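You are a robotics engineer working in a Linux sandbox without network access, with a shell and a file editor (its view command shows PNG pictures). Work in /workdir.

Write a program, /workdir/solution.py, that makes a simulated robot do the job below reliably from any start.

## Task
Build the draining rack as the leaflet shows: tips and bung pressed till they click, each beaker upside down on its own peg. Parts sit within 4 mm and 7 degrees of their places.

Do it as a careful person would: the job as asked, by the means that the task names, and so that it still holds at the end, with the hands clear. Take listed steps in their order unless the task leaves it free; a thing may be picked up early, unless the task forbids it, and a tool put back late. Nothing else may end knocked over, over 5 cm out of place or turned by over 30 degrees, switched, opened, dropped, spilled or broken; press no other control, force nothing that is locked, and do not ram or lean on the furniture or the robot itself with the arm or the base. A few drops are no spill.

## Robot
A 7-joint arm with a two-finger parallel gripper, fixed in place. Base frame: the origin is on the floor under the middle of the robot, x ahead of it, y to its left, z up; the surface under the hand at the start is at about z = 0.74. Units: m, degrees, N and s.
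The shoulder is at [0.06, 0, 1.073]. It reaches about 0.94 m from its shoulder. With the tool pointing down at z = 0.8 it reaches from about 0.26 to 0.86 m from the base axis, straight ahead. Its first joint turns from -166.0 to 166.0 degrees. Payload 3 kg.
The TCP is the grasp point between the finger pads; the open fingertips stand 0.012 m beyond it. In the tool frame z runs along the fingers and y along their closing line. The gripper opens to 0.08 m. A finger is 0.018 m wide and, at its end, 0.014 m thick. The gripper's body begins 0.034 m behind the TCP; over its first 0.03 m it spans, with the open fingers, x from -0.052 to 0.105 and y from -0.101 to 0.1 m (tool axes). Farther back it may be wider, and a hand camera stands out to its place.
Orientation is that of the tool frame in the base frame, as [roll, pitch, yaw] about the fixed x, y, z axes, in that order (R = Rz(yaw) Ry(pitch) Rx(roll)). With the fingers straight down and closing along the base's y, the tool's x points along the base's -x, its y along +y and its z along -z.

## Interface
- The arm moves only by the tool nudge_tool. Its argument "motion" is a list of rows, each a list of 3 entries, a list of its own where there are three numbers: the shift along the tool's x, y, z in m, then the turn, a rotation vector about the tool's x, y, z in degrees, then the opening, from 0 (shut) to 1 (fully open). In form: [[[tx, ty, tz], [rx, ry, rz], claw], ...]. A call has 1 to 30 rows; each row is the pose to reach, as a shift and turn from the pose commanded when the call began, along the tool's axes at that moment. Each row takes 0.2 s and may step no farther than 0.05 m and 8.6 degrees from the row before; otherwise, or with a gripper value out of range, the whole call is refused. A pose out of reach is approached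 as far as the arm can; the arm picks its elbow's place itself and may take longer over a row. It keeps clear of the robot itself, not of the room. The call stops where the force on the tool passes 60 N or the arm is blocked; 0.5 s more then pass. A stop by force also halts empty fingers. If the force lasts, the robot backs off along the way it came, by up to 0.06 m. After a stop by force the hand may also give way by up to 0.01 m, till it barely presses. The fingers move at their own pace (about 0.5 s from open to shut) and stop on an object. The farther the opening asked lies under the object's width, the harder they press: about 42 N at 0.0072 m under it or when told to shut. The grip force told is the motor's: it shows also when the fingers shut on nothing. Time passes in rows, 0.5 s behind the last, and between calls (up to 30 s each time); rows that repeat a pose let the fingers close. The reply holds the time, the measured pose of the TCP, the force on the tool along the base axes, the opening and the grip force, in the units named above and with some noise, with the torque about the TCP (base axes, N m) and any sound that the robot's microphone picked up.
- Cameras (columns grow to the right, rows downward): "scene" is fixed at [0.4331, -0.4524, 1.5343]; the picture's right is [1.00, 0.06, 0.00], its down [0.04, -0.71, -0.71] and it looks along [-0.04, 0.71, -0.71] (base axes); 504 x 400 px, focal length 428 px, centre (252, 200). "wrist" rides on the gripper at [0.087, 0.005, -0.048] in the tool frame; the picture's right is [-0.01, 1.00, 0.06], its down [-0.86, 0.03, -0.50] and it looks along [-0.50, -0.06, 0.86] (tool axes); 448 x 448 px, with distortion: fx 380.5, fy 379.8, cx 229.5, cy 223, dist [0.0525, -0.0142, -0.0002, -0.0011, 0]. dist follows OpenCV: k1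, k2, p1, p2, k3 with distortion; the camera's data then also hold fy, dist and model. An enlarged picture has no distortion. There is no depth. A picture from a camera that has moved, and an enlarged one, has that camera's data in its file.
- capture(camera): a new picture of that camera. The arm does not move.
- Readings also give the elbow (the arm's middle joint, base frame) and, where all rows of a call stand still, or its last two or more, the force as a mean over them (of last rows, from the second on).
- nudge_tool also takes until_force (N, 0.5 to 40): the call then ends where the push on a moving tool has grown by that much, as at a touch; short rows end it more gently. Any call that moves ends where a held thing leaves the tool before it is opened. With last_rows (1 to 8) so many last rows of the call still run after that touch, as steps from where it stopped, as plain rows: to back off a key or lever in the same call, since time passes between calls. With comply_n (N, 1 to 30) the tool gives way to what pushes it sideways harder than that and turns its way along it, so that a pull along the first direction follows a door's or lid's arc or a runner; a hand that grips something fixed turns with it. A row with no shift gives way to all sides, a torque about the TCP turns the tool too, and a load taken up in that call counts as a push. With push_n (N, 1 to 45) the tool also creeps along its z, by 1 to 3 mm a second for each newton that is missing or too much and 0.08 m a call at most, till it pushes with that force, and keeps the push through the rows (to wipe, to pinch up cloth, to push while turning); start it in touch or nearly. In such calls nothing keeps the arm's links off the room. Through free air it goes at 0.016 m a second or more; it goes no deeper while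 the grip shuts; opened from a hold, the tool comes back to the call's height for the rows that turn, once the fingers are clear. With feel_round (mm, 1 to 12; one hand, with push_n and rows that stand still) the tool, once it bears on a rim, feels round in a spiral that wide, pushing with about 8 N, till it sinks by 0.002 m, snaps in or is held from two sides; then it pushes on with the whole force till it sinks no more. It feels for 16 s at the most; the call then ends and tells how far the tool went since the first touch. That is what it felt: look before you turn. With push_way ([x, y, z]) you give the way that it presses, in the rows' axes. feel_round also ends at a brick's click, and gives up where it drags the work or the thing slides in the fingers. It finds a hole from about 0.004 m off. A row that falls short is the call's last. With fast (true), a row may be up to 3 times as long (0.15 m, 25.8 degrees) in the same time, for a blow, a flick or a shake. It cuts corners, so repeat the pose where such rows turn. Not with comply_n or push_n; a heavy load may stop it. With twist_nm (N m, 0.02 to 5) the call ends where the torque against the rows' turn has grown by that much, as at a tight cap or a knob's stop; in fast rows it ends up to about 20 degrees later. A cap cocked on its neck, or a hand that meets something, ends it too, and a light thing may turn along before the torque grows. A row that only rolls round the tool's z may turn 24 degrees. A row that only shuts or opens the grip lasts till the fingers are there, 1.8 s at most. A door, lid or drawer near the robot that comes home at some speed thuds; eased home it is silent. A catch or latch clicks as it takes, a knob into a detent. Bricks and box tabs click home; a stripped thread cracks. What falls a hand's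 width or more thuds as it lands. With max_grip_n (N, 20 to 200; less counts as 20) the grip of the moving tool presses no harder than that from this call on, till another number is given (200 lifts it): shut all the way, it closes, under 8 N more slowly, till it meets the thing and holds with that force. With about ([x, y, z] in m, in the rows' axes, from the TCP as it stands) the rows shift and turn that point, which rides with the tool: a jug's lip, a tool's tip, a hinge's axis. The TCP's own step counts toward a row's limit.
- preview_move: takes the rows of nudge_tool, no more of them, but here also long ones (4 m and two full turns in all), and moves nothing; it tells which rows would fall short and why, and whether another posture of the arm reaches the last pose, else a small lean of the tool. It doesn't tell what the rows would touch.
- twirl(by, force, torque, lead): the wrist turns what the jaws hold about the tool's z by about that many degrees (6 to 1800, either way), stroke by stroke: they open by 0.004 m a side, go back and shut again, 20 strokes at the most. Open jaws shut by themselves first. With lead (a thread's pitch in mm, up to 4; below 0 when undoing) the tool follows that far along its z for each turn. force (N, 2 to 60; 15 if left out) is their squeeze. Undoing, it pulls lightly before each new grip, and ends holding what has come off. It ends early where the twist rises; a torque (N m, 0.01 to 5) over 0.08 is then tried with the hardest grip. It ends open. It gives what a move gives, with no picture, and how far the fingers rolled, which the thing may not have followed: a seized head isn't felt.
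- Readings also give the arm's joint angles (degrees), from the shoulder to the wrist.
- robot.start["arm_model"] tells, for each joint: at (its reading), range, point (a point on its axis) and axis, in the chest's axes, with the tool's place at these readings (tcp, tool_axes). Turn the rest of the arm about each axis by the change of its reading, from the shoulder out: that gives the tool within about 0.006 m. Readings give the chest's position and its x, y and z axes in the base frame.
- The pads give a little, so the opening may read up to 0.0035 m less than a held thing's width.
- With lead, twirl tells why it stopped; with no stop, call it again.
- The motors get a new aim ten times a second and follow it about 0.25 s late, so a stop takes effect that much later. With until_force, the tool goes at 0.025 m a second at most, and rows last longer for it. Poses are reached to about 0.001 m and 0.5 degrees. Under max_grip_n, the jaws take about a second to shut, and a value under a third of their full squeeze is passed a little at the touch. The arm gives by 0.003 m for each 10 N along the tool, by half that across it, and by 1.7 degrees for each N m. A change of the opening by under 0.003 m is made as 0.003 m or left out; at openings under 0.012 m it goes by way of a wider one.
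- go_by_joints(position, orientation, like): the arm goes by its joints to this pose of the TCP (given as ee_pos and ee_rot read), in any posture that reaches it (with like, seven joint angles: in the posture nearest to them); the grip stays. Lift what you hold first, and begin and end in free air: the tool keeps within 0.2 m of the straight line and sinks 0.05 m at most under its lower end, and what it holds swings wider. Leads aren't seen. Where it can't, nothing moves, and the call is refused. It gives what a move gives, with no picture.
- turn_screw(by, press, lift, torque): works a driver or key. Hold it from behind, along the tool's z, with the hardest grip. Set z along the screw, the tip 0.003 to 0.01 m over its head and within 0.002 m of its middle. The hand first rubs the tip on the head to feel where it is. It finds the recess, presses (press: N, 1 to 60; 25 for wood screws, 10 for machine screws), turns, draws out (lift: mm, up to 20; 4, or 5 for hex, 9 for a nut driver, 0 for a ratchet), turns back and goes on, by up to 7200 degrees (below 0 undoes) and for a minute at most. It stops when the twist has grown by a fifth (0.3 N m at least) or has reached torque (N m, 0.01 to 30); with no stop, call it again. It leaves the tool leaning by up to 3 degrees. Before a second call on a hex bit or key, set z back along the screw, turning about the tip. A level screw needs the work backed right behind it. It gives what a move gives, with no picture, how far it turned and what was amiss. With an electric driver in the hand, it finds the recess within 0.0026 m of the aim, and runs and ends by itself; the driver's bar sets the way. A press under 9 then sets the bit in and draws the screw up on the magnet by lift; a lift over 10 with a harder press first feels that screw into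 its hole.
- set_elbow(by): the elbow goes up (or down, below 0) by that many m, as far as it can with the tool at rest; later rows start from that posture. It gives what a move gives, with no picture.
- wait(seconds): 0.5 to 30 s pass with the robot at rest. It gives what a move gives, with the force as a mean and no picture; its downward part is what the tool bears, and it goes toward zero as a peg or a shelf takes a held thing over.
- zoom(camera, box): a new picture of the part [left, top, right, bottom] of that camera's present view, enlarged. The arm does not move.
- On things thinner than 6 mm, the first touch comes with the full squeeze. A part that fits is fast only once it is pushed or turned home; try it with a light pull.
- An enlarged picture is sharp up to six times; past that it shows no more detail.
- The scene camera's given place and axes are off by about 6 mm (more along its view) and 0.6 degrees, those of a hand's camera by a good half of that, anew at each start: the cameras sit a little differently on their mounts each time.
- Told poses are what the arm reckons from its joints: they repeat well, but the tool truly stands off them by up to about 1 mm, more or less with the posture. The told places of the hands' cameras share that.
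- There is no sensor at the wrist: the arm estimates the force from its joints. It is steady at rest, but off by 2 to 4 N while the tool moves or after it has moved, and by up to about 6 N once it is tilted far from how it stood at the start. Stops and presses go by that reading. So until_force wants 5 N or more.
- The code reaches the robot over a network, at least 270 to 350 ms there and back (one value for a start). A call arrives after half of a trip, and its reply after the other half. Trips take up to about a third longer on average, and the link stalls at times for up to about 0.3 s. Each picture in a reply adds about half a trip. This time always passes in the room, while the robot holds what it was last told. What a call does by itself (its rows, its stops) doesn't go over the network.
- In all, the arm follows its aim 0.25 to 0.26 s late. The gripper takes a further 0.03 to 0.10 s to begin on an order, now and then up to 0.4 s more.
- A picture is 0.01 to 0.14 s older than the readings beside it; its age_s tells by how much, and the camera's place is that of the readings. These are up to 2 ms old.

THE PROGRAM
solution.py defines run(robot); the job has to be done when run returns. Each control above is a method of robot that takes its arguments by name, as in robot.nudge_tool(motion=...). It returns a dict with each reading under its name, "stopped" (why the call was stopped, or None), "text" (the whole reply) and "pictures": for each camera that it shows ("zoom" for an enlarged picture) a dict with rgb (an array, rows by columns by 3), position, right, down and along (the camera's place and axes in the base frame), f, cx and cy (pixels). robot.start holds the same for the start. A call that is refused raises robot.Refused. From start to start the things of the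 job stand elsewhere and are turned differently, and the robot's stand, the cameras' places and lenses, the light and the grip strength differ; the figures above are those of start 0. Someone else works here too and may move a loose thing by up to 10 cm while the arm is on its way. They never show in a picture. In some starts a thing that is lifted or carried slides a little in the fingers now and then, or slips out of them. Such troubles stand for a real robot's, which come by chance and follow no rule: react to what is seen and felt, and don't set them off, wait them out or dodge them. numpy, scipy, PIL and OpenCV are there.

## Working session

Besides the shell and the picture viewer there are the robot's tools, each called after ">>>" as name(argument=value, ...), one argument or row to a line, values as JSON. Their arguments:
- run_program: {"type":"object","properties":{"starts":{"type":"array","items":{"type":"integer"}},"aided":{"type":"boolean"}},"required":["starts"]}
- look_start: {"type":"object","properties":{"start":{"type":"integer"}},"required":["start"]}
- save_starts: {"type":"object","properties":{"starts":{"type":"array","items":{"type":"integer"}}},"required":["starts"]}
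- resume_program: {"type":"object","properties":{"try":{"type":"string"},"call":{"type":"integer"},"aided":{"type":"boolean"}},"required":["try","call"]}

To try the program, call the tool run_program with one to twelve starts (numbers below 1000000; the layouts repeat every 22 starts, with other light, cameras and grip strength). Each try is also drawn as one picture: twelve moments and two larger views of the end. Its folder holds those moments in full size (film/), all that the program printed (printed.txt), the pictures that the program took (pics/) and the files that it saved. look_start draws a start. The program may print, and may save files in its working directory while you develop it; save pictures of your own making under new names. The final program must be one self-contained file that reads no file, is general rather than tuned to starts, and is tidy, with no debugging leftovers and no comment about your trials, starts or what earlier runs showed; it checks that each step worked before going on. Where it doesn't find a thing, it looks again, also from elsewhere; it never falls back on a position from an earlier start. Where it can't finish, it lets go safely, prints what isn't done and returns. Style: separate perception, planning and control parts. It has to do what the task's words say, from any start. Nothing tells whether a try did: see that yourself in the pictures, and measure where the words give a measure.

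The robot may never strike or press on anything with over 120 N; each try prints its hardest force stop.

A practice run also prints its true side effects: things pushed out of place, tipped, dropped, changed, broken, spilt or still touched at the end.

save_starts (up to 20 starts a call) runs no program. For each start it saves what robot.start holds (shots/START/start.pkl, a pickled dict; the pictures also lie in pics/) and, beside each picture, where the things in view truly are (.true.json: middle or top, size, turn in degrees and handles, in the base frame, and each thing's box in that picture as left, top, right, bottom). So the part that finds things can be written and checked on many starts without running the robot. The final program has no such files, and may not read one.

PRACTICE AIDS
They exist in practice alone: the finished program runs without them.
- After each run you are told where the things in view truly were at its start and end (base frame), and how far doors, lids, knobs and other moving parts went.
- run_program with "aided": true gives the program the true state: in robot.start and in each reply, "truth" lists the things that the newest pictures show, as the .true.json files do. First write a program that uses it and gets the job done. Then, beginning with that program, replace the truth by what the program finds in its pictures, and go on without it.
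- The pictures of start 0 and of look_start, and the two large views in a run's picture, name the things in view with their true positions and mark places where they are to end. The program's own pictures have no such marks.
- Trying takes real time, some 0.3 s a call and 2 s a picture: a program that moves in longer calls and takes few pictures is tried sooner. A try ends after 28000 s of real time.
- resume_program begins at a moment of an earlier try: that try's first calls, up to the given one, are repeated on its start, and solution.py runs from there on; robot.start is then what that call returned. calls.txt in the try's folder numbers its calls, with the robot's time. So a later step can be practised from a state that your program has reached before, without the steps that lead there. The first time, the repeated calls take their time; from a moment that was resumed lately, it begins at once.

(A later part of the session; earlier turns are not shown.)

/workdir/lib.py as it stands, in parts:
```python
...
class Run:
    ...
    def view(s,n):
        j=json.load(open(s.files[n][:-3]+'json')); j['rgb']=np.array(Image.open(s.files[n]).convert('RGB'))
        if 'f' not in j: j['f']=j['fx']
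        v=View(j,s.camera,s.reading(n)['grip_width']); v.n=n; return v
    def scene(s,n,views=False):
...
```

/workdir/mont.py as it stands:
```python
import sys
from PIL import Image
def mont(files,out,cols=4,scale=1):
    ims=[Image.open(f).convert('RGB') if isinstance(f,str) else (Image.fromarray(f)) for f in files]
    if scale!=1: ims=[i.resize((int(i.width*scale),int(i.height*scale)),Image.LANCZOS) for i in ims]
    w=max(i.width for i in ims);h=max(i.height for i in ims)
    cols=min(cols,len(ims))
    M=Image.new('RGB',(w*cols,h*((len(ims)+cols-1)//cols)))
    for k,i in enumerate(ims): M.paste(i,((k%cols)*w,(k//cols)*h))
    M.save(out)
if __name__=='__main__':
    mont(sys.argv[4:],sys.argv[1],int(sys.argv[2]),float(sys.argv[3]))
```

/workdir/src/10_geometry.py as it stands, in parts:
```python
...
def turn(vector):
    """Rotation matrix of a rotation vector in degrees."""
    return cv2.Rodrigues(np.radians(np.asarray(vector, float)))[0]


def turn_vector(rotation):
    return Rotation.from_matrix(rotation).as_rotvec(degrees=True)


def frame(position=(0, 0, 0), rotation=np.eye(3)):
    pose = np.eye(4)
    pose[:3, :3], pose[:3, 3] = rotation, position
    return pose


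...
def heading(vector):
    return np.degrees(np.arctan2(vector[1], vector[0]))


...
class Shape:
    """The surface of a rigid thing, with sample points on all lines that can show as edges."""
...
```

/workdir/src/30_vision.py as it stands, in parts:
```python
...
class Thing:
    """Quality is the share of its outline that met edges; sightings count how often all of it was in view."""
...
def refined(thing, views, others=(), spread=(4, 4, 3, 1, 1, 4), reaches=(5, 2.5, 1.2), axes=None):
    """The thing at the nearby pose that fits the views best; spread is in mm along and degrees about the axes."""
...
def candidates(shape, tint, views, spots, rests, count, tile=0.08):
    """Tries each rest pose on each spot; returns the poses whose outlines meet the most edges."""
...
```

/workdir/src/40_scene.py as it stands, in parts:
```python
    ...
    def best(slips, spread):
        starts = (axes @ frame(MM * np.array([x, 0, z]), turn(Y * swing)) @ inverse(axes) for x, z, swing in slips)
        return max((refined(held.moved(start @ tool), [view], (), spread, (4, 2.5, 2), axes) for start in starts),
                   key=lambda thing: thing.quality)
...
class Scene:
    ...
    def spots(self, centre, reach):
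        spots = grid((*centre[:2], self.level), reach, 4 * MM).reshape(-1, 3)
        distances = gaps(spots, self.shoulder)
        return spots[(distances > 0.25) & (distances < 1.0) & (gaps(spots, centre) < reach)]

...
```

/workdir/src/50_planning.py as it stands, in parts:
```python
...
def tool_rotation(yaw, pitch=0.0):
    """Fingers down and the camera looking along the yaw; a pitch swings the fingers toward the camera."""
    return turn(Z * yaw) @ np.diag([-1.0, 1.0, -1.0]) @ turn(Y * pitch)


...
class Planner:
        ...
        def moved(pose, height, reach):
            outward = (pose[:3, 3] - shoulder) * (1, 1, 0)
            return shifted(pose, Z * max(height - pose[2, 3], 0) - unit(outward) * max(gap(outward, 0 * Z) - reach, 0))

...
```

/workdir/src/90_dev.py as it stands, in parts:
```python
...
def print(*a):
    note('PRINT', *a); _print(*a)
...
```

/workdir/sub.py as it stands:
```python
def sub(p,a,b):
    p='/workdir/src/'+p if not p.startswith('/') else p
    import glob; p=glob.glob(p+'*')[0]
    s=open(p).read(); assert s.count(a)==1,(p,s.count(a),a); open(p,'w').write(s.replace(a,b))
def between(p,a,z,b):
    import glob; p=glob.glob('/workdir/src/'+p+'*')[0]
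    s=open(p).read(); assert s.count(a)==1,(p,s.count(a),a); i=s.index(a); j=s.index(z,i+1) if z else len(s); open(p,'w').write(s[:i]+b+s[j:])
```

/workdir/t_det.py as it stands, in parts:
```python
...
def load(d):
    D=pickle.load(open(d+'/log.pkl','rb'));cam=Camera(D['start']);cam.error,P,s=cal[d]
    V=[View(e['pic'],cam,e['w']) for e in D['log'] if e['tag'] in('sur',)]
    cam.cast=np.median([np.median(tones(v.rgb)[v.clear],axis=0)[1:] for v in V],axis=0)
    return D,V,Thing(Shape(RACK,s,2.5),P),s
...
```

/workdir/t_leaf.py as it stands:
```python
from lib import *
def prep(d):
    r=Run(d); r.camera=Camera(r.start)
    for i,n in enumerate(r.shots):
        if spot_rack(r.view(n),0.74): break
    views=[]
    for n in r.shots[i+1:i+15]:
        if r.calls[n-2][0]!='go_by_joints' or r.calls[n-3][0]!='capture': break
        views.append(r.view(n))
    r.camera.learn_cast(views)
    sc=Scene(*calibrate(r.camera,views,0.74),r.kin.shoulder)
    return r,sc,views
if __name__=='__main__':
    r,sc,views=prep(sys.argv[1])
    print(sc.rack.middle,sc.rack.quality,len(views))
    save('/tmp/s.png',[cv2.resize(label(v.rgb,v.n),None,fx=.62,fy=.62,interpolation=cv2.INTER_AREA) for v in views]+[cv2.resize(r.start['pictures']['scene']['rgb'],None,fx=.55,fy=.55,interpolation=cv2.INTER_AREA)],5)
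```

```bash
cd /workdir && cat src/70_job.py
```

```text
# ======================================================================================
# The job
# ======================================================================================

ROUGH_LEVEL = 0.74
ATTEMPTS = 7


class Job:
    def __init__(self, robot):
        self.camera = Camera(robot.start)
        self.arm = Arm(robot, self.camera)
        self.kinematics = self.arm.kinematics
        self.scene = self.planner = self.held = self.plan = None
        self.lost = []

    # Moving

    def travel(self, goal):
        """Goes to the goal over everything in the way."""
        body = body_points(max(self.arm.opening, self.arm.width), self.held)
        by_joints = not self.held and abs(self.arm.reading["joint angles"][2]) > 10 and self.planner.is_free(goal)
        legs = self.planner.route(self.arm.aim, goal, body, 55 if by_joints else 20)
        if legs is None:
            raise Setback("there is no free way for the arm")
        if by_joints and legs:
            if difference(self.arm.aim, legs[0][0])[0] > MM:
                self.arm.move(legs[0][0])
            for leg in legs:
                self.arm.swing(leg)
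            if difference(self.arm.aim, goal)[0] > MM:
                self.arm.move(goal)
        else:
            self.arm.move(*itertools.chain(*legs), goal)

    # Looking

    def sweep(self, bearings, radius, distance, tilt):
        """Yields views from high above, along an arc round the shoulder."""
        for bearing in bearings:
            target = (self.kinematics.shoulder + radius * toward(bearing)) * (1, 1, 0) + Z * ROUGH_LEVEL
            joints = self.kinematics.solve(looking_at(self.camera, target, bearing, tilt, distance))
            if joints is not None:
                self.arm.swing(self.kinematics.path(self.arm.reading["joint angles"], joints))
                yield self.arm.look()

    def overlook(self, bearing):
        return [*self.sweep(bearing + np.arange(-60, 61, 20), 0.48, 0.44, 10),
                *self.sweep(bearing + np.arange(48, -49, -16), 0.76, 0.48, 25)]

    def look_round(self, place, sides=(-75, 0, 75), nearest=0.36):
        """Views of a place from several sides."""
        views, bearing = [], heading(place - self.scene.shoulder)
        target = np.r_[place[:2], self.scene.level + 0.03]
        for yaw in sides:
            poses = (looking_at(self.camera, target, bearing + share * yaw, tilt, distance) for share, distance, tilt
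                     in itertools.product((1, 0.6), np.arange(nearest, 0.55, 0.05), (26, 18, 34)))
            pose = next((pose for pose in poses if self.planner.is_free(pose, self.held)), None)
            if pose is not None:
                self.travel(pose)
                views.append(self.arm.look())
        return views

    def look_from_side(self, part, unlike):
        side = self.planner.viewpoint(part, unlike)
        if side is None:
            return []
        self.travel(side)
        return [self.arm.look()]

    def survey(self):
        """Finds the rack, calibrates the camera on it, and finds the leaflet and all parts."""
        self.arm.opening = FULL_OPENING
        self.arm.move(shifted(self.arm.aim, Z * max(ROUGH_LEVEL + 0.38 - self.arm.aim[2, 3], 0)))
        search = itertools.chain(self.sweep((25, 50, 0, -25, 75), 0.54, 0.48, 12),
                                 self.sweep(range(100, -81, -20), 0.45, 0.45, 5),
                                 self.sweep(range(-75, 101, 15), 0.68, 0.48, 20))
        sighting = next(filter(None, (spot_rack(view, ROUGH_LEVEL) for view in search)), None)
        if not sighting:
            raise Setback("the rack's base is nowhere to be seen")
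        bearing = heading(sighting[0][:3, 3] - self.kinematics.shoulder)
        views = self.overlook(bearing)
        self.camera.learn_cast(views)
        self.take_bearings(views, [])
        close = []
        for yaw, tilt, distance in (-85, 35, 0.3), (0, 42, 0.32), (0, 0, 0.28), (85, 35, 0.3), (170, 25, 0.3):
            pose = looking_at(self.camera, self.scene.rack.middle, bearing + yaw, tilt, distance)
            if self.planner.is_free(pose):
                self.travel(pose)
                close.append(self.arm.look())
        self.take_bearings(views, close)
        for anyhow in False, True:
            self.search(views + close, anyhow)
        self.scene.remember(views)

    def take_bearings(self, views, close):
        found = calibrate(self.camera, views + close, ROUGH_LEVEL)
        if not found or found[0].quality < 0.45:
            raise Setback("the rack's base can't be made out")
        self.scene = Scene(*found, self.kinematics.shoulder)
        self.planner = Planner(self.kinematics, self.camera, self.scene)
        self.scene.find_leaflet(views)
        if not self.scene.leaflet:
            raise Setback("the leaflet is nowhere to be seen")

    def search(self, views, anyhow):
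        """Finds the missing parts all over the table; a find counts once it has been seen from other sides, too."""
        scene, checked = self.scene, []
        known, spots = scene.loose, scene.spots(scene.rack.middle, 0.75 if anyhow else 0.65)
        for _ in range(4):
            scene.loose = list(known)
            scene.find_parts(views, spots, anyhow)
            places = hubs([part.middle for part in scene.loose[len(known):]], checked, 0.18)
            if not places:
                break
            views = views + [view for place in places for view in self.look_round(place, (-75, 75))]
            checked += places

    def search_everywhere(self):
        scene = self.scene
        bearing = heading(scene.rack.middle - scene.shoulder)
        self.travel(looking_at(self.camera, scene.rack.middle, bearing, 10, 0.48))
        self.arm.grip(FULL_OPENING)
        views = self.overlook(bearing)
        scene.find_rack(views)
        scene.drop_absent(views)
        self.search(views, anyhow=True)

    def search_near(self, place):
        """Looks round a place for whatever parts are missing."""
        scene, views = self.scene, self.look_round(place, (-120, -40, 40, 120), 0.3)
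        scene.track_rack(views)
        reach = max([0.15] + [gap(part.middle, place) + 0.05 for part in scene.drop_absent(views)])
        scene.find_parts(views, scene.spots(place, reach), anyhow=True)

    def find_lost(self):
        """Looks for what has gone astray: near where it was last, and then everywhere."""
        places, self.lost = hubs([part.middle for part in self.lost], [], 0.05), []
        for place in places:
            if self.scene.missing():
                self.search_near(place)
        if places and self.scene.missing():
            self.search_everywhere()

    def find_rack(self):
        if not self.scene.find_rack([view.without(self.held) for view in self.look_round(self.scene.rack.middle)]):
            raise Setback("the rack's base can't be made out")

    def check_still_there(self, part, views):
        there = self.scene.update(part, views)
        absent = self.scene.drop_absent(views[-1:])
        if not there and part in self.scene.loose:
            self.scene.loose.remove(part)
            absent.append(part)
        if absent:
            self.lost += absent
            raise Setback(f"the {absent[0].kind.name} is no longer where it was")

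    def inspect(self, part):
        views = [self.arm.look(), *self.look_from_side(part, self.arm.aim)]
        if gap(part.middle, self.scene.rack.middle) < 0.18:
            self.scene.track_rack(views)
        self.check_still_there(part, views)

    # Handling

    def take(self, plan):
        """Has a close look at the part, grips it and lifts it."""
        arm, part = self.arm, plan.part

        def above():
            tool = part.pose @ plan.grip
            return shifted(tool, Z * (part.corners[:, 2].max() + 0.045 - tool[2, 3]))

        views = self.look_from_side(part, above())
        if part.fallen:
            views += self.look_from_side(part, arm.aim)
        arm.opening = plan.width + PLAY
        self.travel(above())
        views.append(arm.look())
        self.check_still_there(part, views)
        plan = self.planner.transfer(part, plan.goal, like=arm.aim)
        if not plan:
            raise Setback(f"there is no room to grip the {part.kind.name}")
        arm.opening, tool = plan.width + PLAY, part.pose @ plan.grip
        if difference(arm.aim, above())[1] > 3 or difference(arm.aim, above())[0] > 5 * MM:
            self.travel(above())
        arm.move(above(), shifted(above(), -Z * 0.025), speed=0.08)
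        arm.move(tool, speed=0.025, until_force=8)
        views.append(arm.look())
        self.check_still_there(part, views)
        arm.grip(0, max_grip_n=part.kind.squeeze)
        self.scene.loose.remove(part)
        if not -4.5 * MM < arm.width - plan.width < 2.5 * MM:
            self.lost.append(part)
            if arm.width < 1 * MM and part.fallen:
                self.scene.phantoms.append(part)
            arm.grip(max(arm.width, plan.width) + PLAY)
            raise Setback(f"the fingers didn't get hold of the {part.kind.name}")
        held = inverse(arm.pose) @ part.pose
        held = turned(held, np.degrees(np.cross(held[:3, :3] @ plan.grip[:3, 1], Y)), 0 * Z)
        self.held, self.plan = replace(part, pose=shifted(held, -Y * (held @ plan.grip)[1, 3])), plan
        arm.move(shifted(arm.aim, Z * 0.03), speed=0.06)
        self.check_hold()

    def holds(self):
        return self.arm.width > max(self.plan.width - 5.5 * MM, 0.4 * MM)

    def check_hold(self):
        """Sees how the part sits in the hand now, and returns the view past it."""
        view = self.arm.look()
        if not self.holds():
            raise Setback(f"the {self.held.kind.name} has slipped out of the fingers")
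        self.held = track_held(self.held, view)
        return view.without(self.held)

    def bring_over_seat(self, number):
        """Holds the part just over its seat, by sight; returns the tool's pose for when it is home."""
        arm, scene, kind = self.arm, self.scene, self.held.kind
        clearance = Z * (kind.depth * kind.mm + 0.015)
        spin, slant, just_found = None, None, False
        for _ in range(6):
            if slant is None or angle_between(slant, self.held.pose[:3, 2]) > 3:
                end = self.planner.reorient(self.held, scene.seat(kind, number), self.plan.width)
                if end is None:
                    raise Setback(f"the {kind.name} can't be fitted as it sits in the hand")
                spin, slant = inverse(scene.seat(kind, number)) @ end, self.held.pose[:3, 2]
            self.travel(shifted(scene.seat(kind, number) @ spin @ inverse(self.held.pose), clearance))
            view = self.check_hold()
            if not (scene.track_rack([view]) or just_found):
                self.find_rack()
                slant, just_found = None, True
                continue
            if kind.name == "tip":
                scene.track_peg(number, view)
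            home = scene.seat(kind, number) @ spin @ inverse(self.held.pose)
            distance, angle = difference(shifted(home, clearance), arm.aim)
            if distance < 4 * MM and angle < 3:
                return home
        raise Setback(f"the {kind.name} can't be lined up with its seat")

    def insert(self, number):
        """Lowers the held part into its seat and presses it home; tells whether it clicked."""
        arm, kind = self.arm, self.held.kind
        depth = kind.depth * kind.mm
        for attempt in range(4):
            home = self.bring_over_seat(number)
            rim = home[2, 3] + depth - 2.5 * MM
            arm.move(shifted(home, Z * (depth + 8 * MM)), speed=0.06)
            arm.follow([shifted(home, -Z * 7 * MM)], speed=0.025, until_force=7)
            note('touch', dpose(home, arm.pose))  # DEV
            if self.holds() and arm.pose[2, 3] > rim and (attempt or not kind.clicks):
                arm.feel_for_hole()
                note('felt', dpose(home, arm.pose))  # DEV
            short, clicked = arm.pose[2, 3] - home[2, 3], arm.clicked
            if self.holds() and (kind.clicks or arm.pose[2, 3] < rim) and (kind.pressed or short > 2 * MM):
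                force = LIGHT_PRESS if not kind.pressed else FIRM_PRESS if self.plan.part.fallen else HARD_PRESS
                clicked = arm.press(force, short + 4 * MM, np.inf if kind.clicks else short - 0.5 * MM)
                note('pressed', dpose(home, arm.pose), clicked)  # DEV
            if clicked or arm.pose[2, 3] < rim:
                return clicked
            arm.move(shifted(arm.pose, Z * 0.015), speed=0.04)
            self.check_hold()
        raise Setback(f"the {kind.name} doesn't go into its seat")

    def press_from_above(self, part):
        """Presses on a part in its seat with the shut fingers; tells whether it clicked."""
        arm, tool = self.arm, self.planner.fingertips_on(part)
        arm.grip(0)
        self.travel(shifted(tool, Z * 0.015))
        arm.follow([shifted(tool, -Z * 0.016)], speed=0.025, until_force=7)
        clicked = arm.press(HARD_PRESS, part.kind.depth * part.kind.mm)
        part.pose = shifted(part.pose, Z * (arm.pose - tool)[2, 3])
        arm.move(shifted(arm.aim, Z * 0.04), speed=0.08)
        arm.grip(0.03)
        return clicked

    def let_go(self):
        """Opens the fingers and lifts the hand clear; returns the part where it was left."""
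        arm, part = self.arm, self.held.moved(self.arm.pose)
        arm.grip(self.plan.width + PLAY)
        self.held = None
        self.scene.loose.append(part)
        arm.move(shifted(arm.aim, Z * max(part.corners[:, 2].max() + 0.05 - arm.aim[2, 3], 0.03)), speed=0.08)
        return part

    def set_down(self, pose):
        """Puts the held part on the table, or back in its holder, and sees how it has come to rest."""
        for _ in range(3):
            self.travel(shifted(pose @ inverse(self.held.pose), Z * 0.025))
            self.check_hold()
            if difference(shifted(pose @ inverse(self.held.pose), Z * 0.025), self.arm.aim)[0] < 2 * MM:
                break
        self.arm.follow([shifted(pose @ inverse(self.held.pose), Z * rise) for rise in (0.02, -0.012)],
                        speed=0.025, until_force=6)
        part = self.let_go()
        if self.plan.part.fallen or part.tilt > 15:
            self.scene.loose.remove(part)
            self.lost.append(part)
            self.find_lost()
        else:
            self.inspect(part)

    def free_hand(self):
        """Lifts the hand off whatever it is at, and puts back what it still holds."""
        arm = self.arm
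        if self.held and not self.holds():
            self.lost.append(self.held.moved(arm.pose))
            self.held = None
            arm.grip(self.plan.width + PLAY)
        arm.move(shifted(arm.aim, Z * 0.04), speed=0.06)
        if self.held:
            self.check_hold()
            self.set_down(self.planner.way_back(self.held, self.plan))

    # The steps

    def choose(self, pairs):
        """Of parts with seat numbers the easiest, with the plan for it, which is None if there is no room."""
        best = (*pairs[0], None)
        for part, number in pairs:
            limit = best[2].cost - 0.3 if best[2] else np.inf
            if plan := self.planner.transfer(part, Seat(self.scene.seat(part.kind, number)), limit=limit):
                best = part, number, plan
        return best

    def next_move(self, kind, detours):
        """The next transfer for a kind of part, those astray first; with the seat's number unless it is a detour."""
        scene = self.scene
        if kind in scene.missing():
            self.search_everywhere()
        if kind in scene.missing():
            raise Setback(f"a {kind.name} is nowhere to be seen")
        for astray in True, False:
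            if pairs := [pair for pair in scene.pairs(kind) if scene.astray(pair[0]) == astray]:
                part, number, plan = self.choose(pairs)
                goal, cost = Seat(scene.seat(kind, number)), plan.cost if plan else np.inf
                if detour := detours and self.planner.detour(part, goal, cost):
                    return detour, None
                if plan:
                    return plan, number
        scene.loose.remove(part)
        self.lost.append(part)
        raise Setback(f"there is no room to grip the {kind.name}")

    def fetch(self, kind):
        """Makes room, stands up what has fallen and takes the next part; returns the number of its seat."""
        for moves in itertools.count():
            plan, number = self.next_move(kind, detours=moves < 5)
            self.take(plan)
            if number is not None:
                return number
            self.set_down(self.plan.end)

    def fit_next(self, kind):
        """Fits one more part of a kind, and sees that it sits."""
        scene, clicked = self.scene, False
        part, number = scene.entered(kind)
        if not part:
            number = self.fetch(kind)
            clicked = self.insert(number)
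            part = self.let_go()
        self.inspect(part)
        if kind.pressed and scene.entered(kind)[0] is part and (kind.clicks > clicked or not scene.sits(part, number)):
            note('TOP PRESS', np.array(scene.misfit(part, number)) * (1000, 1000, 1), clicked)  # DEV
            clicked |= self.press_from_above(part)
            self.inspect(part)
        note('SEATED', kind.name, number, scene.sits(part, number), 'q %.2f' % part.quality, np.array(scene.misfit(part, number)) * (1000, 1000, 1), 'tilt %.1f' % part.tilt)  # DEV
        if not (clicked or scene.sits(part, number)):
            raise Setback(f"the {kind.name} doesn't sit right")
        scene.accept(part, number)

    def persist(self, kind):
        """Fits one more part of a kind, recovering from setbacks."""
        for attempt in range(ATTEMPTS):
            try:
                if attempt:
                    self.free_hand()
                self.find_lost()
                return self.fit_next(kind)
            except Setback as setback:
                print(f"Setback at the {kind.name}: {setback}")
        raise Setback(f"the {kind.name} can't be fitted")

    def build(self):
        """Takes the leaflet's steps in their order, looks the rack over, and makes good what has come off."""
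        self.survey()
        scene = self.scene
        for _ in range(3):
            for kind in scene.kinds.values():
                while scene.open_seats(kind):
                    self.persist(kind)
            self.lost += scene.review(self.look_round(scene.rack.middle))
            if not any(map(scene.open_seats, scene.kinds.values())):
                break

    def withdraw(self):
        """Leaves the work with an empty hand; what can't be put back is let go where it touches down."""
        try:
            self.free_hand()
        except Setback:
            if self.held:
                self.arm.follow([shifted(self.arm.aim, Z * (self.scene.level - self.arm.aim[2, 3]))],
                                speed=0.025, until_force=6)
                self.arm.grip(self.plan.width + PLAY)
        self.arm.follow([shifted(self.arm.aim, Z * max(ROUGH_LEVEL + 0.3 - self.arm.aim[2, 3], 0))], speed=0.08)

    def undone(self):
        if not self.scene:
            return [kind.name for kind in PARTS]
        return [f"{kind.name} {number + 1} of {len(kind.seats)}"
                for kind in self.scene.kinds.values() for number in self.scene.open_seats(kind)]


def run(robot):
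    job = Job(robot)
    try:
        job.build()
    except (Setback, robot.Refused) as reason:
        print(f"Stopping: {reason}")
        job.withdraw()
    print("Not done: " + ", ".join(job.undone()) if job.undone() else "The rack is built.")
```

```bash
cd /workdir && cp -r src src_014 && cat t_leaf2.py && cat hands.py && cat t_h.py && cat lg.sh show.py && ls runs | tr '\n' ' ' && du -sh runs && df -h /workdir | tail -1
```

```text
from t_leaf import *
ims=[]
for d in sys.argv[1:]:
    r,self,views=prep(d)
    facing = heading(self.shoulder - self.rack.middle)
    rests = [frame(Z * LEAFLET_FOOT, turn(Z * (facing + 90 + yaw)) @ turn(X * LEAFLET_SLOPE)) for yaw in range(-72, 73, 8)]
    panel, sheet = Shape(PANEL), Shape(LEAFLET, spacing=3)
    found = [refined(Thing(panel, pose), views, spread=(4, 4, 1, 0.3, 0.3, 5)) for pose in candidates(panel, "vivid", views, self.spots(self.rack.middle, 0.6), rests, 8)]
    f2=[refined(Thing(sheet, thing.pose), views, spread=(3, 3, 1, 0.5, 0.5, 2), reaches=(8, 4, 2)) for thing in found]
    print(d[-7:],len(views),[('%.2f/%.1f>%.2f'%(a.quality,a.sightings,b.quality)) for a,b in zip(found,f2)],flush=True)
    if found:
        b=max(f2,key=lambda t:t.quality); print('    rel',(b.middle-self.rack.middle)*1000,'facing',wrapped(heading(b.pose[:3,2])-facing),'r',gap(b.pose[:3,3],self.shoulder))
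        ims+=[draw(v,found[:4],1.5) for v in views[10:12]]
save('/tmp/s.png',ims[:2],2)
import sys,re,glob,numpy as np
N=0
for d in sys.argv[1:]:
    for l in open(d+'/dev.txt'):
        if ' hand ' in l and 'PRINT' not in l:
            N+=1
            q=[float(x) for x in re.findall(r'q (\d\.\d+)',l)]
            V=[np.array([float(x) for x in re.findall(r'-?\d+\.\d*',p)][:6]) for p in l.split('|')[1:]]
            sc=[q[0],q[1]-(.04 if np.linalg.norm((V[1]-V[0])[:3])>2.5 else .15),q[2]-(.14 if np.linalg.norm((V[2]-V[0])[3:])>5 else .27)]; k=sc.index(max(sc))
            if k or q[0]<.5: print(d[-8:],k,re.sub(r' +',' ',l.strip()).replace('[ ','['))
print(N)
from lib import *
r=Run(sys.argv[1]); ns=[int(a) for a in sys.argv[2:]]
sc=r.scene(ns[0]); ims=[]; ims2=[]
for n,name,pose in r.D['held']:
    if n in ns:
        v=r.view(n); k=sc.kinds[name]; t=Thing(k.shape,v.tool@pose,k)
        px=v.project(t.corners); c=(px.min(0)+px.max(0))/2; h=(px.max(0)-px.min(0)).max()/2+12
        z=200/h
        M=np.array([[z,0,200-z*c[0]],[0,z,200-z*c[1]]])
        im=cv2.warpAffine(v.rgb,M,(400,400),flags=cv2.INTER_CUBIC)
        _,p,_,_=outline(t.shape,v,inverse(v.pose)@t.pose)
        for u,w in p@M[:,:2].T+M[:,2]: cv2.circle(im,(int(round(u)),int(round(w))),1,(255,0,0),-1)
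        ims.append(label(im,n))
save('/tmp/s.png',ims,4)
#!/bin/bash
# lg.sh DIR FROM TO
awk -v a=$2 -v b=$3 '$1>=a && $1<=b' runs/$1/dev.txt | sed -E 's/joints allow a turn about the tool.s z of: \[[^]]*\]//; s/the force on the tool changed by as much as was asked; the commanded pose now lies on the row.s line, as far along as the tool got/TOUCH/; s/mean force:/mf/; s/the tool went since the first touch/went/; s/stops so far[^N]*N//; s/ +/ /g; s/\[ /[/g'
from lib import *
r=Run(sys.argv[1]); ns=[int(a) for a in sys.argv[3:]]
ns=[min(r.shots,key=lambda m:abs(m-n)) for n in ns]
save('/tmp/s.png',[label(r.view(n).rgb,n) for n in ns],int(sys.argv[2]))
002_start4 003_start4 004_start4 006_start0 006_start13 007_start1 007_start10 007_start11 007_start12 007_start14 007_start2 007_start3 007_start5 007_start6 007_start7 007_start8 007_start9 008_start0 008_start10 009_start0 009_start9 010_start9 011_start9 012_start1 012_start2 012_start3 012_start4 012_start5 012_start6 013_start1 013_start2 013_start3 013_start5 013_start7 013_start8 014_start23 014_start24 014_start25 014_start26 014_start27 014_start28 014_start29 014_start30 014_start32 014_start33 014_start34 014_start35 015_start29 016_start29 017_start29 018_start33 019_start33 1.8G	runs
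/dev/vda        252G  3.3G   78G   5% /
```

```bash
cd /workdir && cat t_leaf.py && python3 - <<'E'
from sub import *
between('40','        found = [refined(Thing(panel, pose)','            discs = [Thing','''        found = [refined(Thing(panel, pose), views, spread=(4, 4, 1, 0.3, 0.3, 5))
                 for tint in (None, "vivid")
                 for pose in candidates(panel, tint, views, self.spots(self.rack.middle, 0.6), rests, 12)]
        found = [refined(Thing(sheet, thing.pose), views, spread=(3, 3, 1, 0.5, 0.5, 2), reaches=(8, 4, 2))
                 for thing in found if thing.quality > max(0.62, max(other.quality for other in found) - 0.1)]
        if found:
            self.leaflet = max(found, key=lambda thing: thing.quality)
''')
E
cat > t_leaf3.py <<'E'
from t_leaf import *
for d in sys.argv[1:]:
    r,self,views=prep(d)
    facing = heading(self.shoulder - self.rack.middle)
    rests = [frame(Z * LEAFLET_FOOT, turn(Z * (facing + 90 + yaw)) @ turn(X * LEAFLET_SLOPE)) for yaw in range(-72, 73, 8)]
    panel=Shape(PANEL); t=time.time()
    out=[]
    for tint in None,'vivid':
        found = [refined(Thing(panel, pose), views, spread=(4, 4, 1, 0.3, 0.3, 5)) for pose in candidates(panel, tint, views, self.spots(self.rack.middle, 0.6), rests, 12)]
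        out.append(' '.join('%.0f'%(100*a.quality) for a in found))
    print(d[-11:],len(views),' | '.join(out),'%.0fs'%(time.time()-t),flush=True)
E
(python3 t_leaf3.py runs/014_start{23,24,25,26,27,28} > /tmp/a.txt 2>&1 &  python3 t_leaf3.py runs/014_start{29,30,32,33,34,35} > /tmp/b.txt 2>&1; wait); cat /tmp/a.txt /tmp/b.txt
```

```text
from lib import *
def prep(d):
    r=Run(d); r.camera=Camera(r.start)
    for i,n in enumerate(r.shots):
        if spot_rack(r.view(n),0.74): break
    views=[]
    for n in r.shots[i+1:i+15]:
        if r.calls[n-2][0]!='go_by_joints' or r.calls[n-3][0]!='capture': break
        views.append(r.view(n))
    r.camera.learn_cast(views)
    sc=Scene(*calibrate(r.camera,views,0.74),r.kin.shoulder)
    return r,sc,views
if __name__=='__main__':
    r,sc,views=prep(sys.argv[1])
    print(sc.rack.middle,sc.rack.quality,len(views))
    save('/tmp/s.png',[cv2.resize(label(v.rgb,v.n),None,fx=.62,fy=.62,interpolation=cv2.INTER_AREA) for v in views]+[cv2.resize(r.start['pictures']['scene']['rgb'],None,fx=.55,fy=.55,interpolation=cv2.INTER_AREA)],5)
014_start23 14 90 59 57 39 40 25 25 53 28 47 24 36 | 90 15 59 57 13 15 12 14 14 12 12 10 7s
014_start24 14 92 51 92 58 47 30 54 26 47 45 33 44 | 92 13 12 13 12 27 27 13 58 24 10 21 8s
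014_start25 14 91 51 56 44 30 35 33 57 29 24 56 27 | 91 56 10 12 14 57 15 11 29 12 12 10 7s
014_start26 14 90 49 61 67 68 70 60 65 49 61 30 23 | 19 90 17 17 18 19 19 16 18 16 49 15 8s
014_start27 14 94 52 50 39 32 23 25 27 33 25 25 26 | 94 12 57 11 49 12 12 11 15 17 16 14 7s
014_start28 14 91 53 55 44 24 56 56 32 27 33 18 53 | 25 24 23 12 91 22 11 13 16 14 20 16 7s
014_start29 14 77 43 50 37 27 50 19 20 45 37 56 22 | 77 50 50 11 37 14 8 27 10 15 9 11 7s
014_start30 14 89 51 49 30 22 48 39 31 30 37 39 21 | 89 11 13 12 14 9 18 11 19 21 49 11 6s
014_start32 14 93 51 56 46 55 26 34 29 24 27 20 15 | 16 14 14 93 14 16 11 11 15 11 17 10 7s
014_start33 14 89 50 50 33 32 28 26 21 26 16 35 19 | 89 15 12 14 10 14 10 8 14 13 11 10 7s
014_start34 14 86 53 42 44 54 39 41 39 45 37 43 24 | 14 15 12 12 86 17 16 13 14 10 11 14 7s
014_start35 14 85 44 53 72 39 53 20 23 25 39 26 21 | 85 18 14 53 13 14 49 11 13 85 15 14 7s
```

```bash
cd /workdir && sed -i "s/for tint in None,'vivid':/for tint in None,:/; s/'%.0f'%(100\*a.quality)/'%.0f\/%.1f'%(100*a.quality,a.sightings)/" t_leaf3.py && (python3 t_leaf3.py runs/014_start{26,29} runs/013_start{1,2,3} > /tmp/a.txt 2>&1 &  python3 t_leaf3.py runs/014_start{34,35} runs/013_start{5,7,8} > /tmp/b.txt 2>&1; wait); cat /tmp/a.txt /tmp/b.txt
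```

```text
014_start26 14 90/4.2 49/4.1 61/1.0 67/0.8 68/0.9 70/0.7 60/1.0 65/0.6 49/4.5 61/1.0 30/4.2 23/4.5 4s
014_start29 14 77/3.5 43/3.3 50/3.4 37/3.4 27/3.4 50/3.3 19/3.9 20/3.2 45/3.5 37/3.0 56/3.5 22/3.0 4s
/013_start1 14 91/3.5 61/3.4 59/3.3 46/2.9 25/3.4 45/3.4 31/3.2 34/2.7 45/3.2 23/2.9 24/3.5 53/3.4 4s
/013_start2 14 94/2.3 49/2.1 49/2.8 55/2.4 39/2.3 48/2.4 48/2.8 27/2.1 45/2.4 47/3.0 24/2.3 40/2.6 4s
/013_start3 14 92/3.9 59/4.2 56/3.9 89/3.9 27/3.9 24/1.8 22/4.0 21/3.4 27/4.0 27/1.9 42/3.8 24/3.7 4s
014_start34 14 86/2.5 53/2.6 42/3.8 44/3.9 54/2.4 39/2.9 41/3.5 39/3.6 45/3.8 37/3.6 43/3.3 24/2.5 4s
014_start35 14 85/2.3 44/2.3 53/2.3 72/2.3 39/2.3 53/2.3 20/2.3 23/2.2 25/2.2 39/2.3 26/3.5 21/2.3 4s
/013_start5 14 86/2.2 45/2.0 44/2.4 59/2.2 21/2.4 23/2.2 18/2.2 27/2.5 31/2.3 20/2.4 24/2.3 46/2.3 4s
/013_start7 14 88/4.3 46/4.1 57/4.4 70/0.7 46/4.1 29/1.7 57/4.1 24/4.4 39/4.4 26/2.2 23/3.5 30/1.6 4s
/013_start8 14 92/3.1 50/3.2 49/3.1 38/3.2 32/3.0 28/2.0 27/3.4 31/3.9 13/3.3 26/3.3 22/3.2 52/3.1 4s
```

```bash
cd /workdir && python3 - <<'E'
from sub import *
between('40','        found = [refined(Thing(panel, pose)','            discs = [Thing','''        found = [refined(Thing(panel, pose), views, spread=(4, 4, 1, 0.3, 0.3, 5))
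                 for pose in candidates(panel, None, views, self.spots(self.rack.middle, 0.6), rests, 16)]
        found = [thing for thing in found if thing.quality > 0.65 and thing.sightings > 1.2]
        if found:
            pose = max(found, key=lambda thing: thing.quality).pose
            self.leaflet = refined(Thing(sheet, pose), views, spread=(3, 3, 1, 0.5, 0.5, 2), reaches=(8, 4, 2))
''')
E
python3 hands.py runs/014_* runs/013_*
cat > t_hold.py <<'E'
from lib import *
import lib
def note(*a): pass
def hyps(held, view):
    tool = view.tool
    axes = frame(tool[:3, 3], tool_rotation(heading(tool[:3, 1]) - 90))
    def fits(slips, spread):
        starts = (axes @ frame(MM * np.array([x, 0, z]), turn(Y * swing)) @ inverse(axes) for x, z, swing in slips)
        return [refined(held.moved(start @ tool), [view], (), spread, (4, 2.5, 2), axes).moved(inverse(tool)) for start in starts]
    return fits([(0, 0, 0)], (0.5, 0.6, 0.3, 0.4, 0.5, 0.6)), fits([(0, z, 0) for z in range(-4, 17, 4)], (0.4, 0.6, 3, 0.4, 0.7, 0.6)), fits(itertools.product((0, -5, 5), (0, 6), range(-20, 21, 10)), (2, 0.6, 3, 0.7, 5, 1))
def small(t,view):
    return refined(t.moved(view.tool),[view],(),(0.5, 0.6, 0.3, 0.4, 0.5, 0.6),(2.5,2),frame(view.tool[:3,3])).moved(inverse(view.tool))
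if __name__=='__main__':
  out=[]; rng=np.random.default_rng(0)
  for d in sys.argv[2:]:
    r=Run(d)
    if not r.states: continue
    sc=r.scene(0); ref=None
    grips_=[i+1 for i,c in enumerate(r.calls) if 'max_grip_n' in c[1]]
    lastg=None
    for n,name,pose in r.D['held']:
        g=max(x for x in grips_ if x<n); k=sc.kinds[name]; held=Thing(k.shape,pose,k)
        if g!=lastg:
            lastg=g; rv=r.view(g-1); ref=refined(held.moved(rv.tool),[rv],(),(0.7,0.7,0.3,0.4,0.5,0.8),(4,2.5,2),frame(rv.tool[:3,3])).moved(inverse(rv.tool)); first=True
        v=r.view(n)
        down=v.tool[:3,:3].T@-Z
        for fake in ([0,rng.uniform(3,10)] if not first else [0]):
            h=held.moved(frame(-down*fake*MM))
            H=hyps(h,v); st=H[0][0]; rows=[]
            for cls,l in enumerate(H):
                for t in sorted(l,key=lambda t:-t.quality)[:3]:
                    M=t.pose@inverse(st.pose)
                    rq=small(ref.moved(M),rv).quality if (cls==0 or t.quality>st.quality) else np.nan
                    rows.append((cls,t.quality,rq,t.sightings,t.pose))
            out.append(dict(run=d[-11:],n=n,name=name,fake=fake,prior=h.pose,true=pose,rows=rows,down=down,first=first))
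        first=False
  pickle.dump(out,open(sys.argv[1],'wb'))
E
(timeout 570 python3 t_hold.py /tmp/h1.pkl runs/014_start{23,24,25} > /tmp/a.txt 2>&1 &  timeout 570 python3 t_hold.py /tmp/h2.pkl runs/014_start{27,28,32} > /tmp/b.txt 2>&1; wait); cat /tmp/a.txt /tmp/b.txt; ls -la /tmp/h?.pkl
```

```text
_start23 2 221 hand pot w 52.5 | [0.7 -0.1 0.3] [0.1 0.5 0. ] q 0.76 | [0.9 -0.2 0.1] [0.1 0.5 0. ] q 0.77 | [-13.3 -0.3 -13.5] [0.2 -14. 0.1] q 0.91
_start24 1 164 hand hoop w 11.0 | [-0.2 -0.1 0. ] [0. -0.1 -0.3] q 0.71 | [-0.5 -0. 2.9] [-0. -0.3 -0.4] q 0.76 | [-2.1 0.1 2.6] [-0. -1.8 -0.6] q 0.79
_start24 1 561 hand beaker w 46.4 | [1.1 -0.6 1.1] [0.5 1.3 0.5] q 0.55 | [-3.7 -0.8 7.8] [0.4 1.5 0.3] q 0.82 | [-3.4 -0.8 7.6] [0.6 2.6 0.5] q 0.82
_start25 1 108 hand grate w 10.3 | [0.6 -0.2 2.3] [0.2 -0.1 0.1] q 0.72 | [-0. -0.1 3. ] [0.2 -0.3 0.1] q 0.89 | [-0.1 -0.1 3. ] [0.2 -0.8 0. ] q 0.90
_start28 2 59 hand dish w 2.0 | [1.1 0.3 0.4] [-0.1 0.8 0.3] q 0.47 | [-0.7 0.4 2.2] [-0. -0.1 -0.1] q 0.63 | [-3.1 0.4 7.8] [-0.1 7.8 -0.2] q 0.78
_start28 2 80 hand dish w 2.0 | [0. 0.2 0. ] [0. 0.2 -0. ] q 0.74 | [0.1 0.2 -0. ] [-0. 0.3 0. ] q 0.74 | [9.5 0.3 6.5] [-0.1 20.1 -0.1] q 0.90
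_start28 2 101 hand dish w 2.0 | [0.2 0.1 0.1] [-0. 0.1 -0.1] q 0.73 | [-0.1 0.2 0.4] [0. 0.1 -0.2] q 0.74 | [9.6 0.2 6.6] [0. 20.1 -0.1] q 0.88
_start29 0 249 hand peg w 12.2 | [-0.1 0.1 0. ] [-0.1 -0.1 0. ] q 0.49 | [-0.3 0.1 0.2] [-0.1 -0.1 0. ] q 0.51 | [-4.3 0.2 5.3] [-0. -2.3 0. ] q 0.52
_start29 0 275 hand peg w 12.4 | [-0.2 0.2 0. ] [0. -0.1 0. ] q 0.48 | [-0.3 0.2 0.1] [0. -0.2 0. ] q 0.48 | [-0.8 0.1 0.7] [0.1 -0.5 0. ] q 0.49
_start30 1 158 hand hoop w 10.2 | [-0. 0.3 -0. ] [-0.3 -0. -0.3] q 0.60 | [-0.2 0.7 17.5] [-0.4 -0.1 0.1] q 0.67 | [-4.6 0.4 5.4] [-0.1 -6.9 -0.4] q 0.74
_start30 2 386 hand tip w 20.1 | [0.2 0.2 0.1] [-0. 0. 0.] q 0.19 | [-0.6 0.1 2.4] [0. 0. -0.] q 0.35 | [-7.3 0.6 5.4] [-0.2 -20.6 0. ] q 0.40
_start32 1 257 hand insert w 15.7 | [-0.3 -0.1 0.1] [-0. 0.2 -0. ] q 0.72 | [-2.1 -0. 3.7] [-0.1 -1.1 -0. ] q 0.79 | [-2.4 -0. 3.9] [-0.2 -2.3 -0. ] q 0.81
_start33 1 220 hand insert w 13.3 | [0. 0.2 0.4] [-0. 0.3 -0. ] q 0.57 | [-2.7 0.2 4.9] [-0. -1.5 0. ] q 0.70 | [-3. 0.2 5.4] [-0. -2.7 0. ] q 0.72
3_start1 0 275 hand peg w 12.5 | [-0. -0.2 0.1] [-0.1 0. -0. ] q 0.47 | [-0.1 -0.2 0.2] [-0.1 0. -0. ] q 0.47 | [-1.6 -0.2 3.2] [-0.2 2.6 0.1] q 0.51
3_start2 1 166 hand hoop w 10.5 | [-0.1 -0.1 0. ] [0.1 -0.1 -0.1] q 0.70 | [-0.3 -0. 6.5] [0. -0.2 -0.1] q 0.80 | [-3.3 -0.2 6.5] [0.2 -2.6 -0.3] q 0.84
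3_start5 0 338 hand peg w 12.9 | [0. -0. -0.] [0.1 0.1 -0. ] q 0.43 | [0.2 -0. -0.2] [0.1 0.1 -0. ] q 0.43 | [-0.1 -0. 0.4] [0.1 0.6 -0.1] q 0.44
3_start7 2 430 hand tip w 18.7 | [0.1 -0. 0. ] [0. 0. -0.] q 0.05 | [-0.1 -0.1 -3.5] [0. 0. -0.] q 0.18 | [1.3 -0. -6.4] [-0.1 24.8 -0.2] q 0.58
3_start7 2 432 hand tip w 18.7 | [0.1 -0. -0. ] [-0. 0.1 0. ] q 0.57 | [0.1 0. -0. ] [-0. 0.1 0. ] q 0.57 | [7. 0.1 -2.8] [-0.2 11.4 0.1] q 0.86
620
-rw-r--r-- 1 agent agent 398115 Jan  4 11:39 /tmp/h1.pkl
-rw-r--r-- 1 agent agent 278012 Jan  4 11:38 /tmp/h2.pkl
```

```bash
cd /workdir && (timeout 570 python3 t_hold.py /tmp/h3.pkl runs/014_start{26,29,30,33,35} > /tmp/a.txt 2>&1 &  timeout 570 python3 t_hold.py /tmp/h4.pkl runs/013_start{1,2,3,5,7,8} > /tmp/b.txt 2>&1; wait); cat /tmp/a.txt /tmp/b.txt
cat > t_hold2.py <<'E'
from lib import *
D=[d for k in (1,2,3,4) for d in pickle.load(open('/tmp/h%d.pkl'%k,'rb'))]
print(len(D))
def decide(d,m,w,ps,pw,dm=0):
    st=d['rows'][0]; best=(st[1] if st[3]>0.08 else 9,st)
    for row in d['rows'][1:]:
        cls,q,r,s,pose=row
        if np.isnan(r): continue
        M=pose@inverse(st[4]); dist=np.linalg.norm(M[:3,3])/MM; ang=np.linalg.norm(turn_vector(M[:3,:3]))
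        pen=(ps if dist>2.5 else ps+.11) if cls==1 else (pw if ang>5 else pw+.13)
        sc=q-w*max(r-st[2]+m,0)-pen-dm*(dist+ang/2)
        if sc>best[0]: best=(sc,row)
    return best[1]
for par in [(0,0,.04,.14),(0,1,.04,.14),(.05,1,.04,.14),(.1,1,.04,.14),(.1,1,.03,.1,.003),(.15,1,.03,.1,.003),(.2,1,.02,.1,.003),(.2,.6,.02,.1,.003)]:
    fp=[];miss=[];N=0
    for d in D:
        row=decide(d,*par)
        if d['fake']==0:
            if row[0]: fp.append('%s:%d%s%d'%(d['run'][-2:],d['n'],d['name'][:3],row[0]))
        else:
            N+=1; M=row[4]@inverse(d['true'])
            if np.linalg.norm(M[:3,3])>2.5*MM or np.linalg.norm(turn_vector(M[:3,:3]))>3: miss.append(d['name']+('!' if row[0] else ''))
    import collections
    print(par,len(fp),' '.join(fp),'\n     miss',len(miss),N,dict(collections.Counter(miss)))
E
python3 t_hold2.py
```

```text
945
(0, 0, 0.04, 0.14) 16 23:221pot2 23:243pot1 24:164hoo1 24:561bea1 25:108gra1 28:59dis2 28:80dis2 28:101dis2 32:257ins1 29:399tip2 30:158hoo1 30:386tip1 33:220ins1 t2:166hoo1 t7:430tip2 t7:432tip2 
     miss 45 325 {'hoop': 13, 'pot': 6, 'pot!': 2, 'hoop!': 4, 'tip!': 6, 'beaker!': 2, 'beaker': 3, 'grate!': 1, 'dish!': 2, 'dish': 5, 'insert': 1}
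(0, 1, 0.04, 0.14) 13 23:243pot1 24:164hoo1 24:561bea1 25:108gra1 28:59dis2 32:257ins1 29:399tip2 30:158hoo1 30:386tip1 33:220ins1 t2:166hoo1 t7:430tip2 t7:432tip2 
     miss 45 325 {'hoop': 13, 'pot': 6, 'pot!': 2, 'hoop!': 4, 'tip!': 6, 'beaker!': 2, 'beaker': 3, 'grate!': 1, 'dish!': 2, 'dish': 5, 'insert': 1}
(0.05, 1, 0.04, 0.14) 12 23:243pot1 24:164hoo1 24:561bea1 28:59dis2 32:257ins1 29:399tip2 30:158hoo1 30:386tip1 33:220ins1 t2:166hoo1 t7:430tip2 t7:432tip2 
     miss 45 325 {'hoop': 13, 'pot': 6, 'pot!': 2, 'hoop!': 4, 'tip!': 6, 'beaker!': 2, 'beaker': 3, 'grate!': 1, 'dish!': 2, 'dish': 5, 'insert': 1}
(0.1, 1, 0.04, 0.14) 11 24:164hoo1 24:561bea1 28:59dis2 32:257ins1 29:399tip2 30:158hoo1 30:386tip1 33:220ins1 t2:166hoo1 t7:430tip2 t7:432tip2 
     miss 48 325 {'hoop': 15, 'pot': 6, 'pot!': 3, 'hoop!': 4, 'tip!': 6, 'beaker!': 2, 'beaker': 3, 'grate!': 1, 'dish!': 2, 'dish': 5, 'insert': 1}
(0.1, 1, 0.03, 0.1, 0.003) 11 24:164hoo1 24:561bea1 28:59dis2 32:257ins1 29:399tip2 30:158hoo2 30:386tip1 33:220ins1 t2:166hoo1 t7:430tip2 t7:432tip2 
     miss 54 325 {'hoop': 24, 'pot': 6, 'pot!': 3, 'tip!': 6, 'beaker!': 2, 'beaker': 2, 'grate!': 1, 'dish!': 2, 'dish': 5, 'insert': 1, 'hoop!': 2}
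(0.15, 1, 0.03, 0.1, 0.003) 8 24:561bea1 28:59dis2 32:257ins1 30:386tip1 33:220ins1 t2:166hoo1 t7:430tip2 t7:432tip2 
     miss 58 325 {'hoop': 27, 'pot': 8, 'pot!': 1, 'tip!': 6, 'beaker!': 2, 'beaker': 2, 'grate!': 1, 'dish!': 2, 'dish': 5, 'peg': 1, 'insert': 1, 'hoop!': 2}
(0.2, 1, 0.02, 0.1, 0.003) 9 24:561bea1 28:59dis2 32:257ins1 30:386tip1 33:220ins1 33:222ins1 t2:166hoo1 t7:430tip2 t7:432tip2 
     miss 66 325 {'hoop': 30, 'pot': 8, 'pot!': 1, 'peg': 4, 'hoop!': 3, 'tip!': 6, 'beaker!': 2, 'beaker': 3, 'grate!': 1, 'dish!': 2, 'dish': 5, 'insert': 1}
(0.2, 0.6, 0.02, 0.1, 0.003) 9 24:561bea1 28:59dis2 32:257ins1 30:386tip1 33:220ins1 33:222ins1 t2:166hoo1 t7:430tip2 t7:432tip2 
     miss 59 325 {'hoop': 26, 'pot': 8, 'pot!': 1, 'hoop!': 3, 'tip!': 6, 'beaker!': 2, 'beaker': 3, 'grate!': 1, 'dish!': 2, 'dish': 5, 'peg': 1, 'insert': 1}
```

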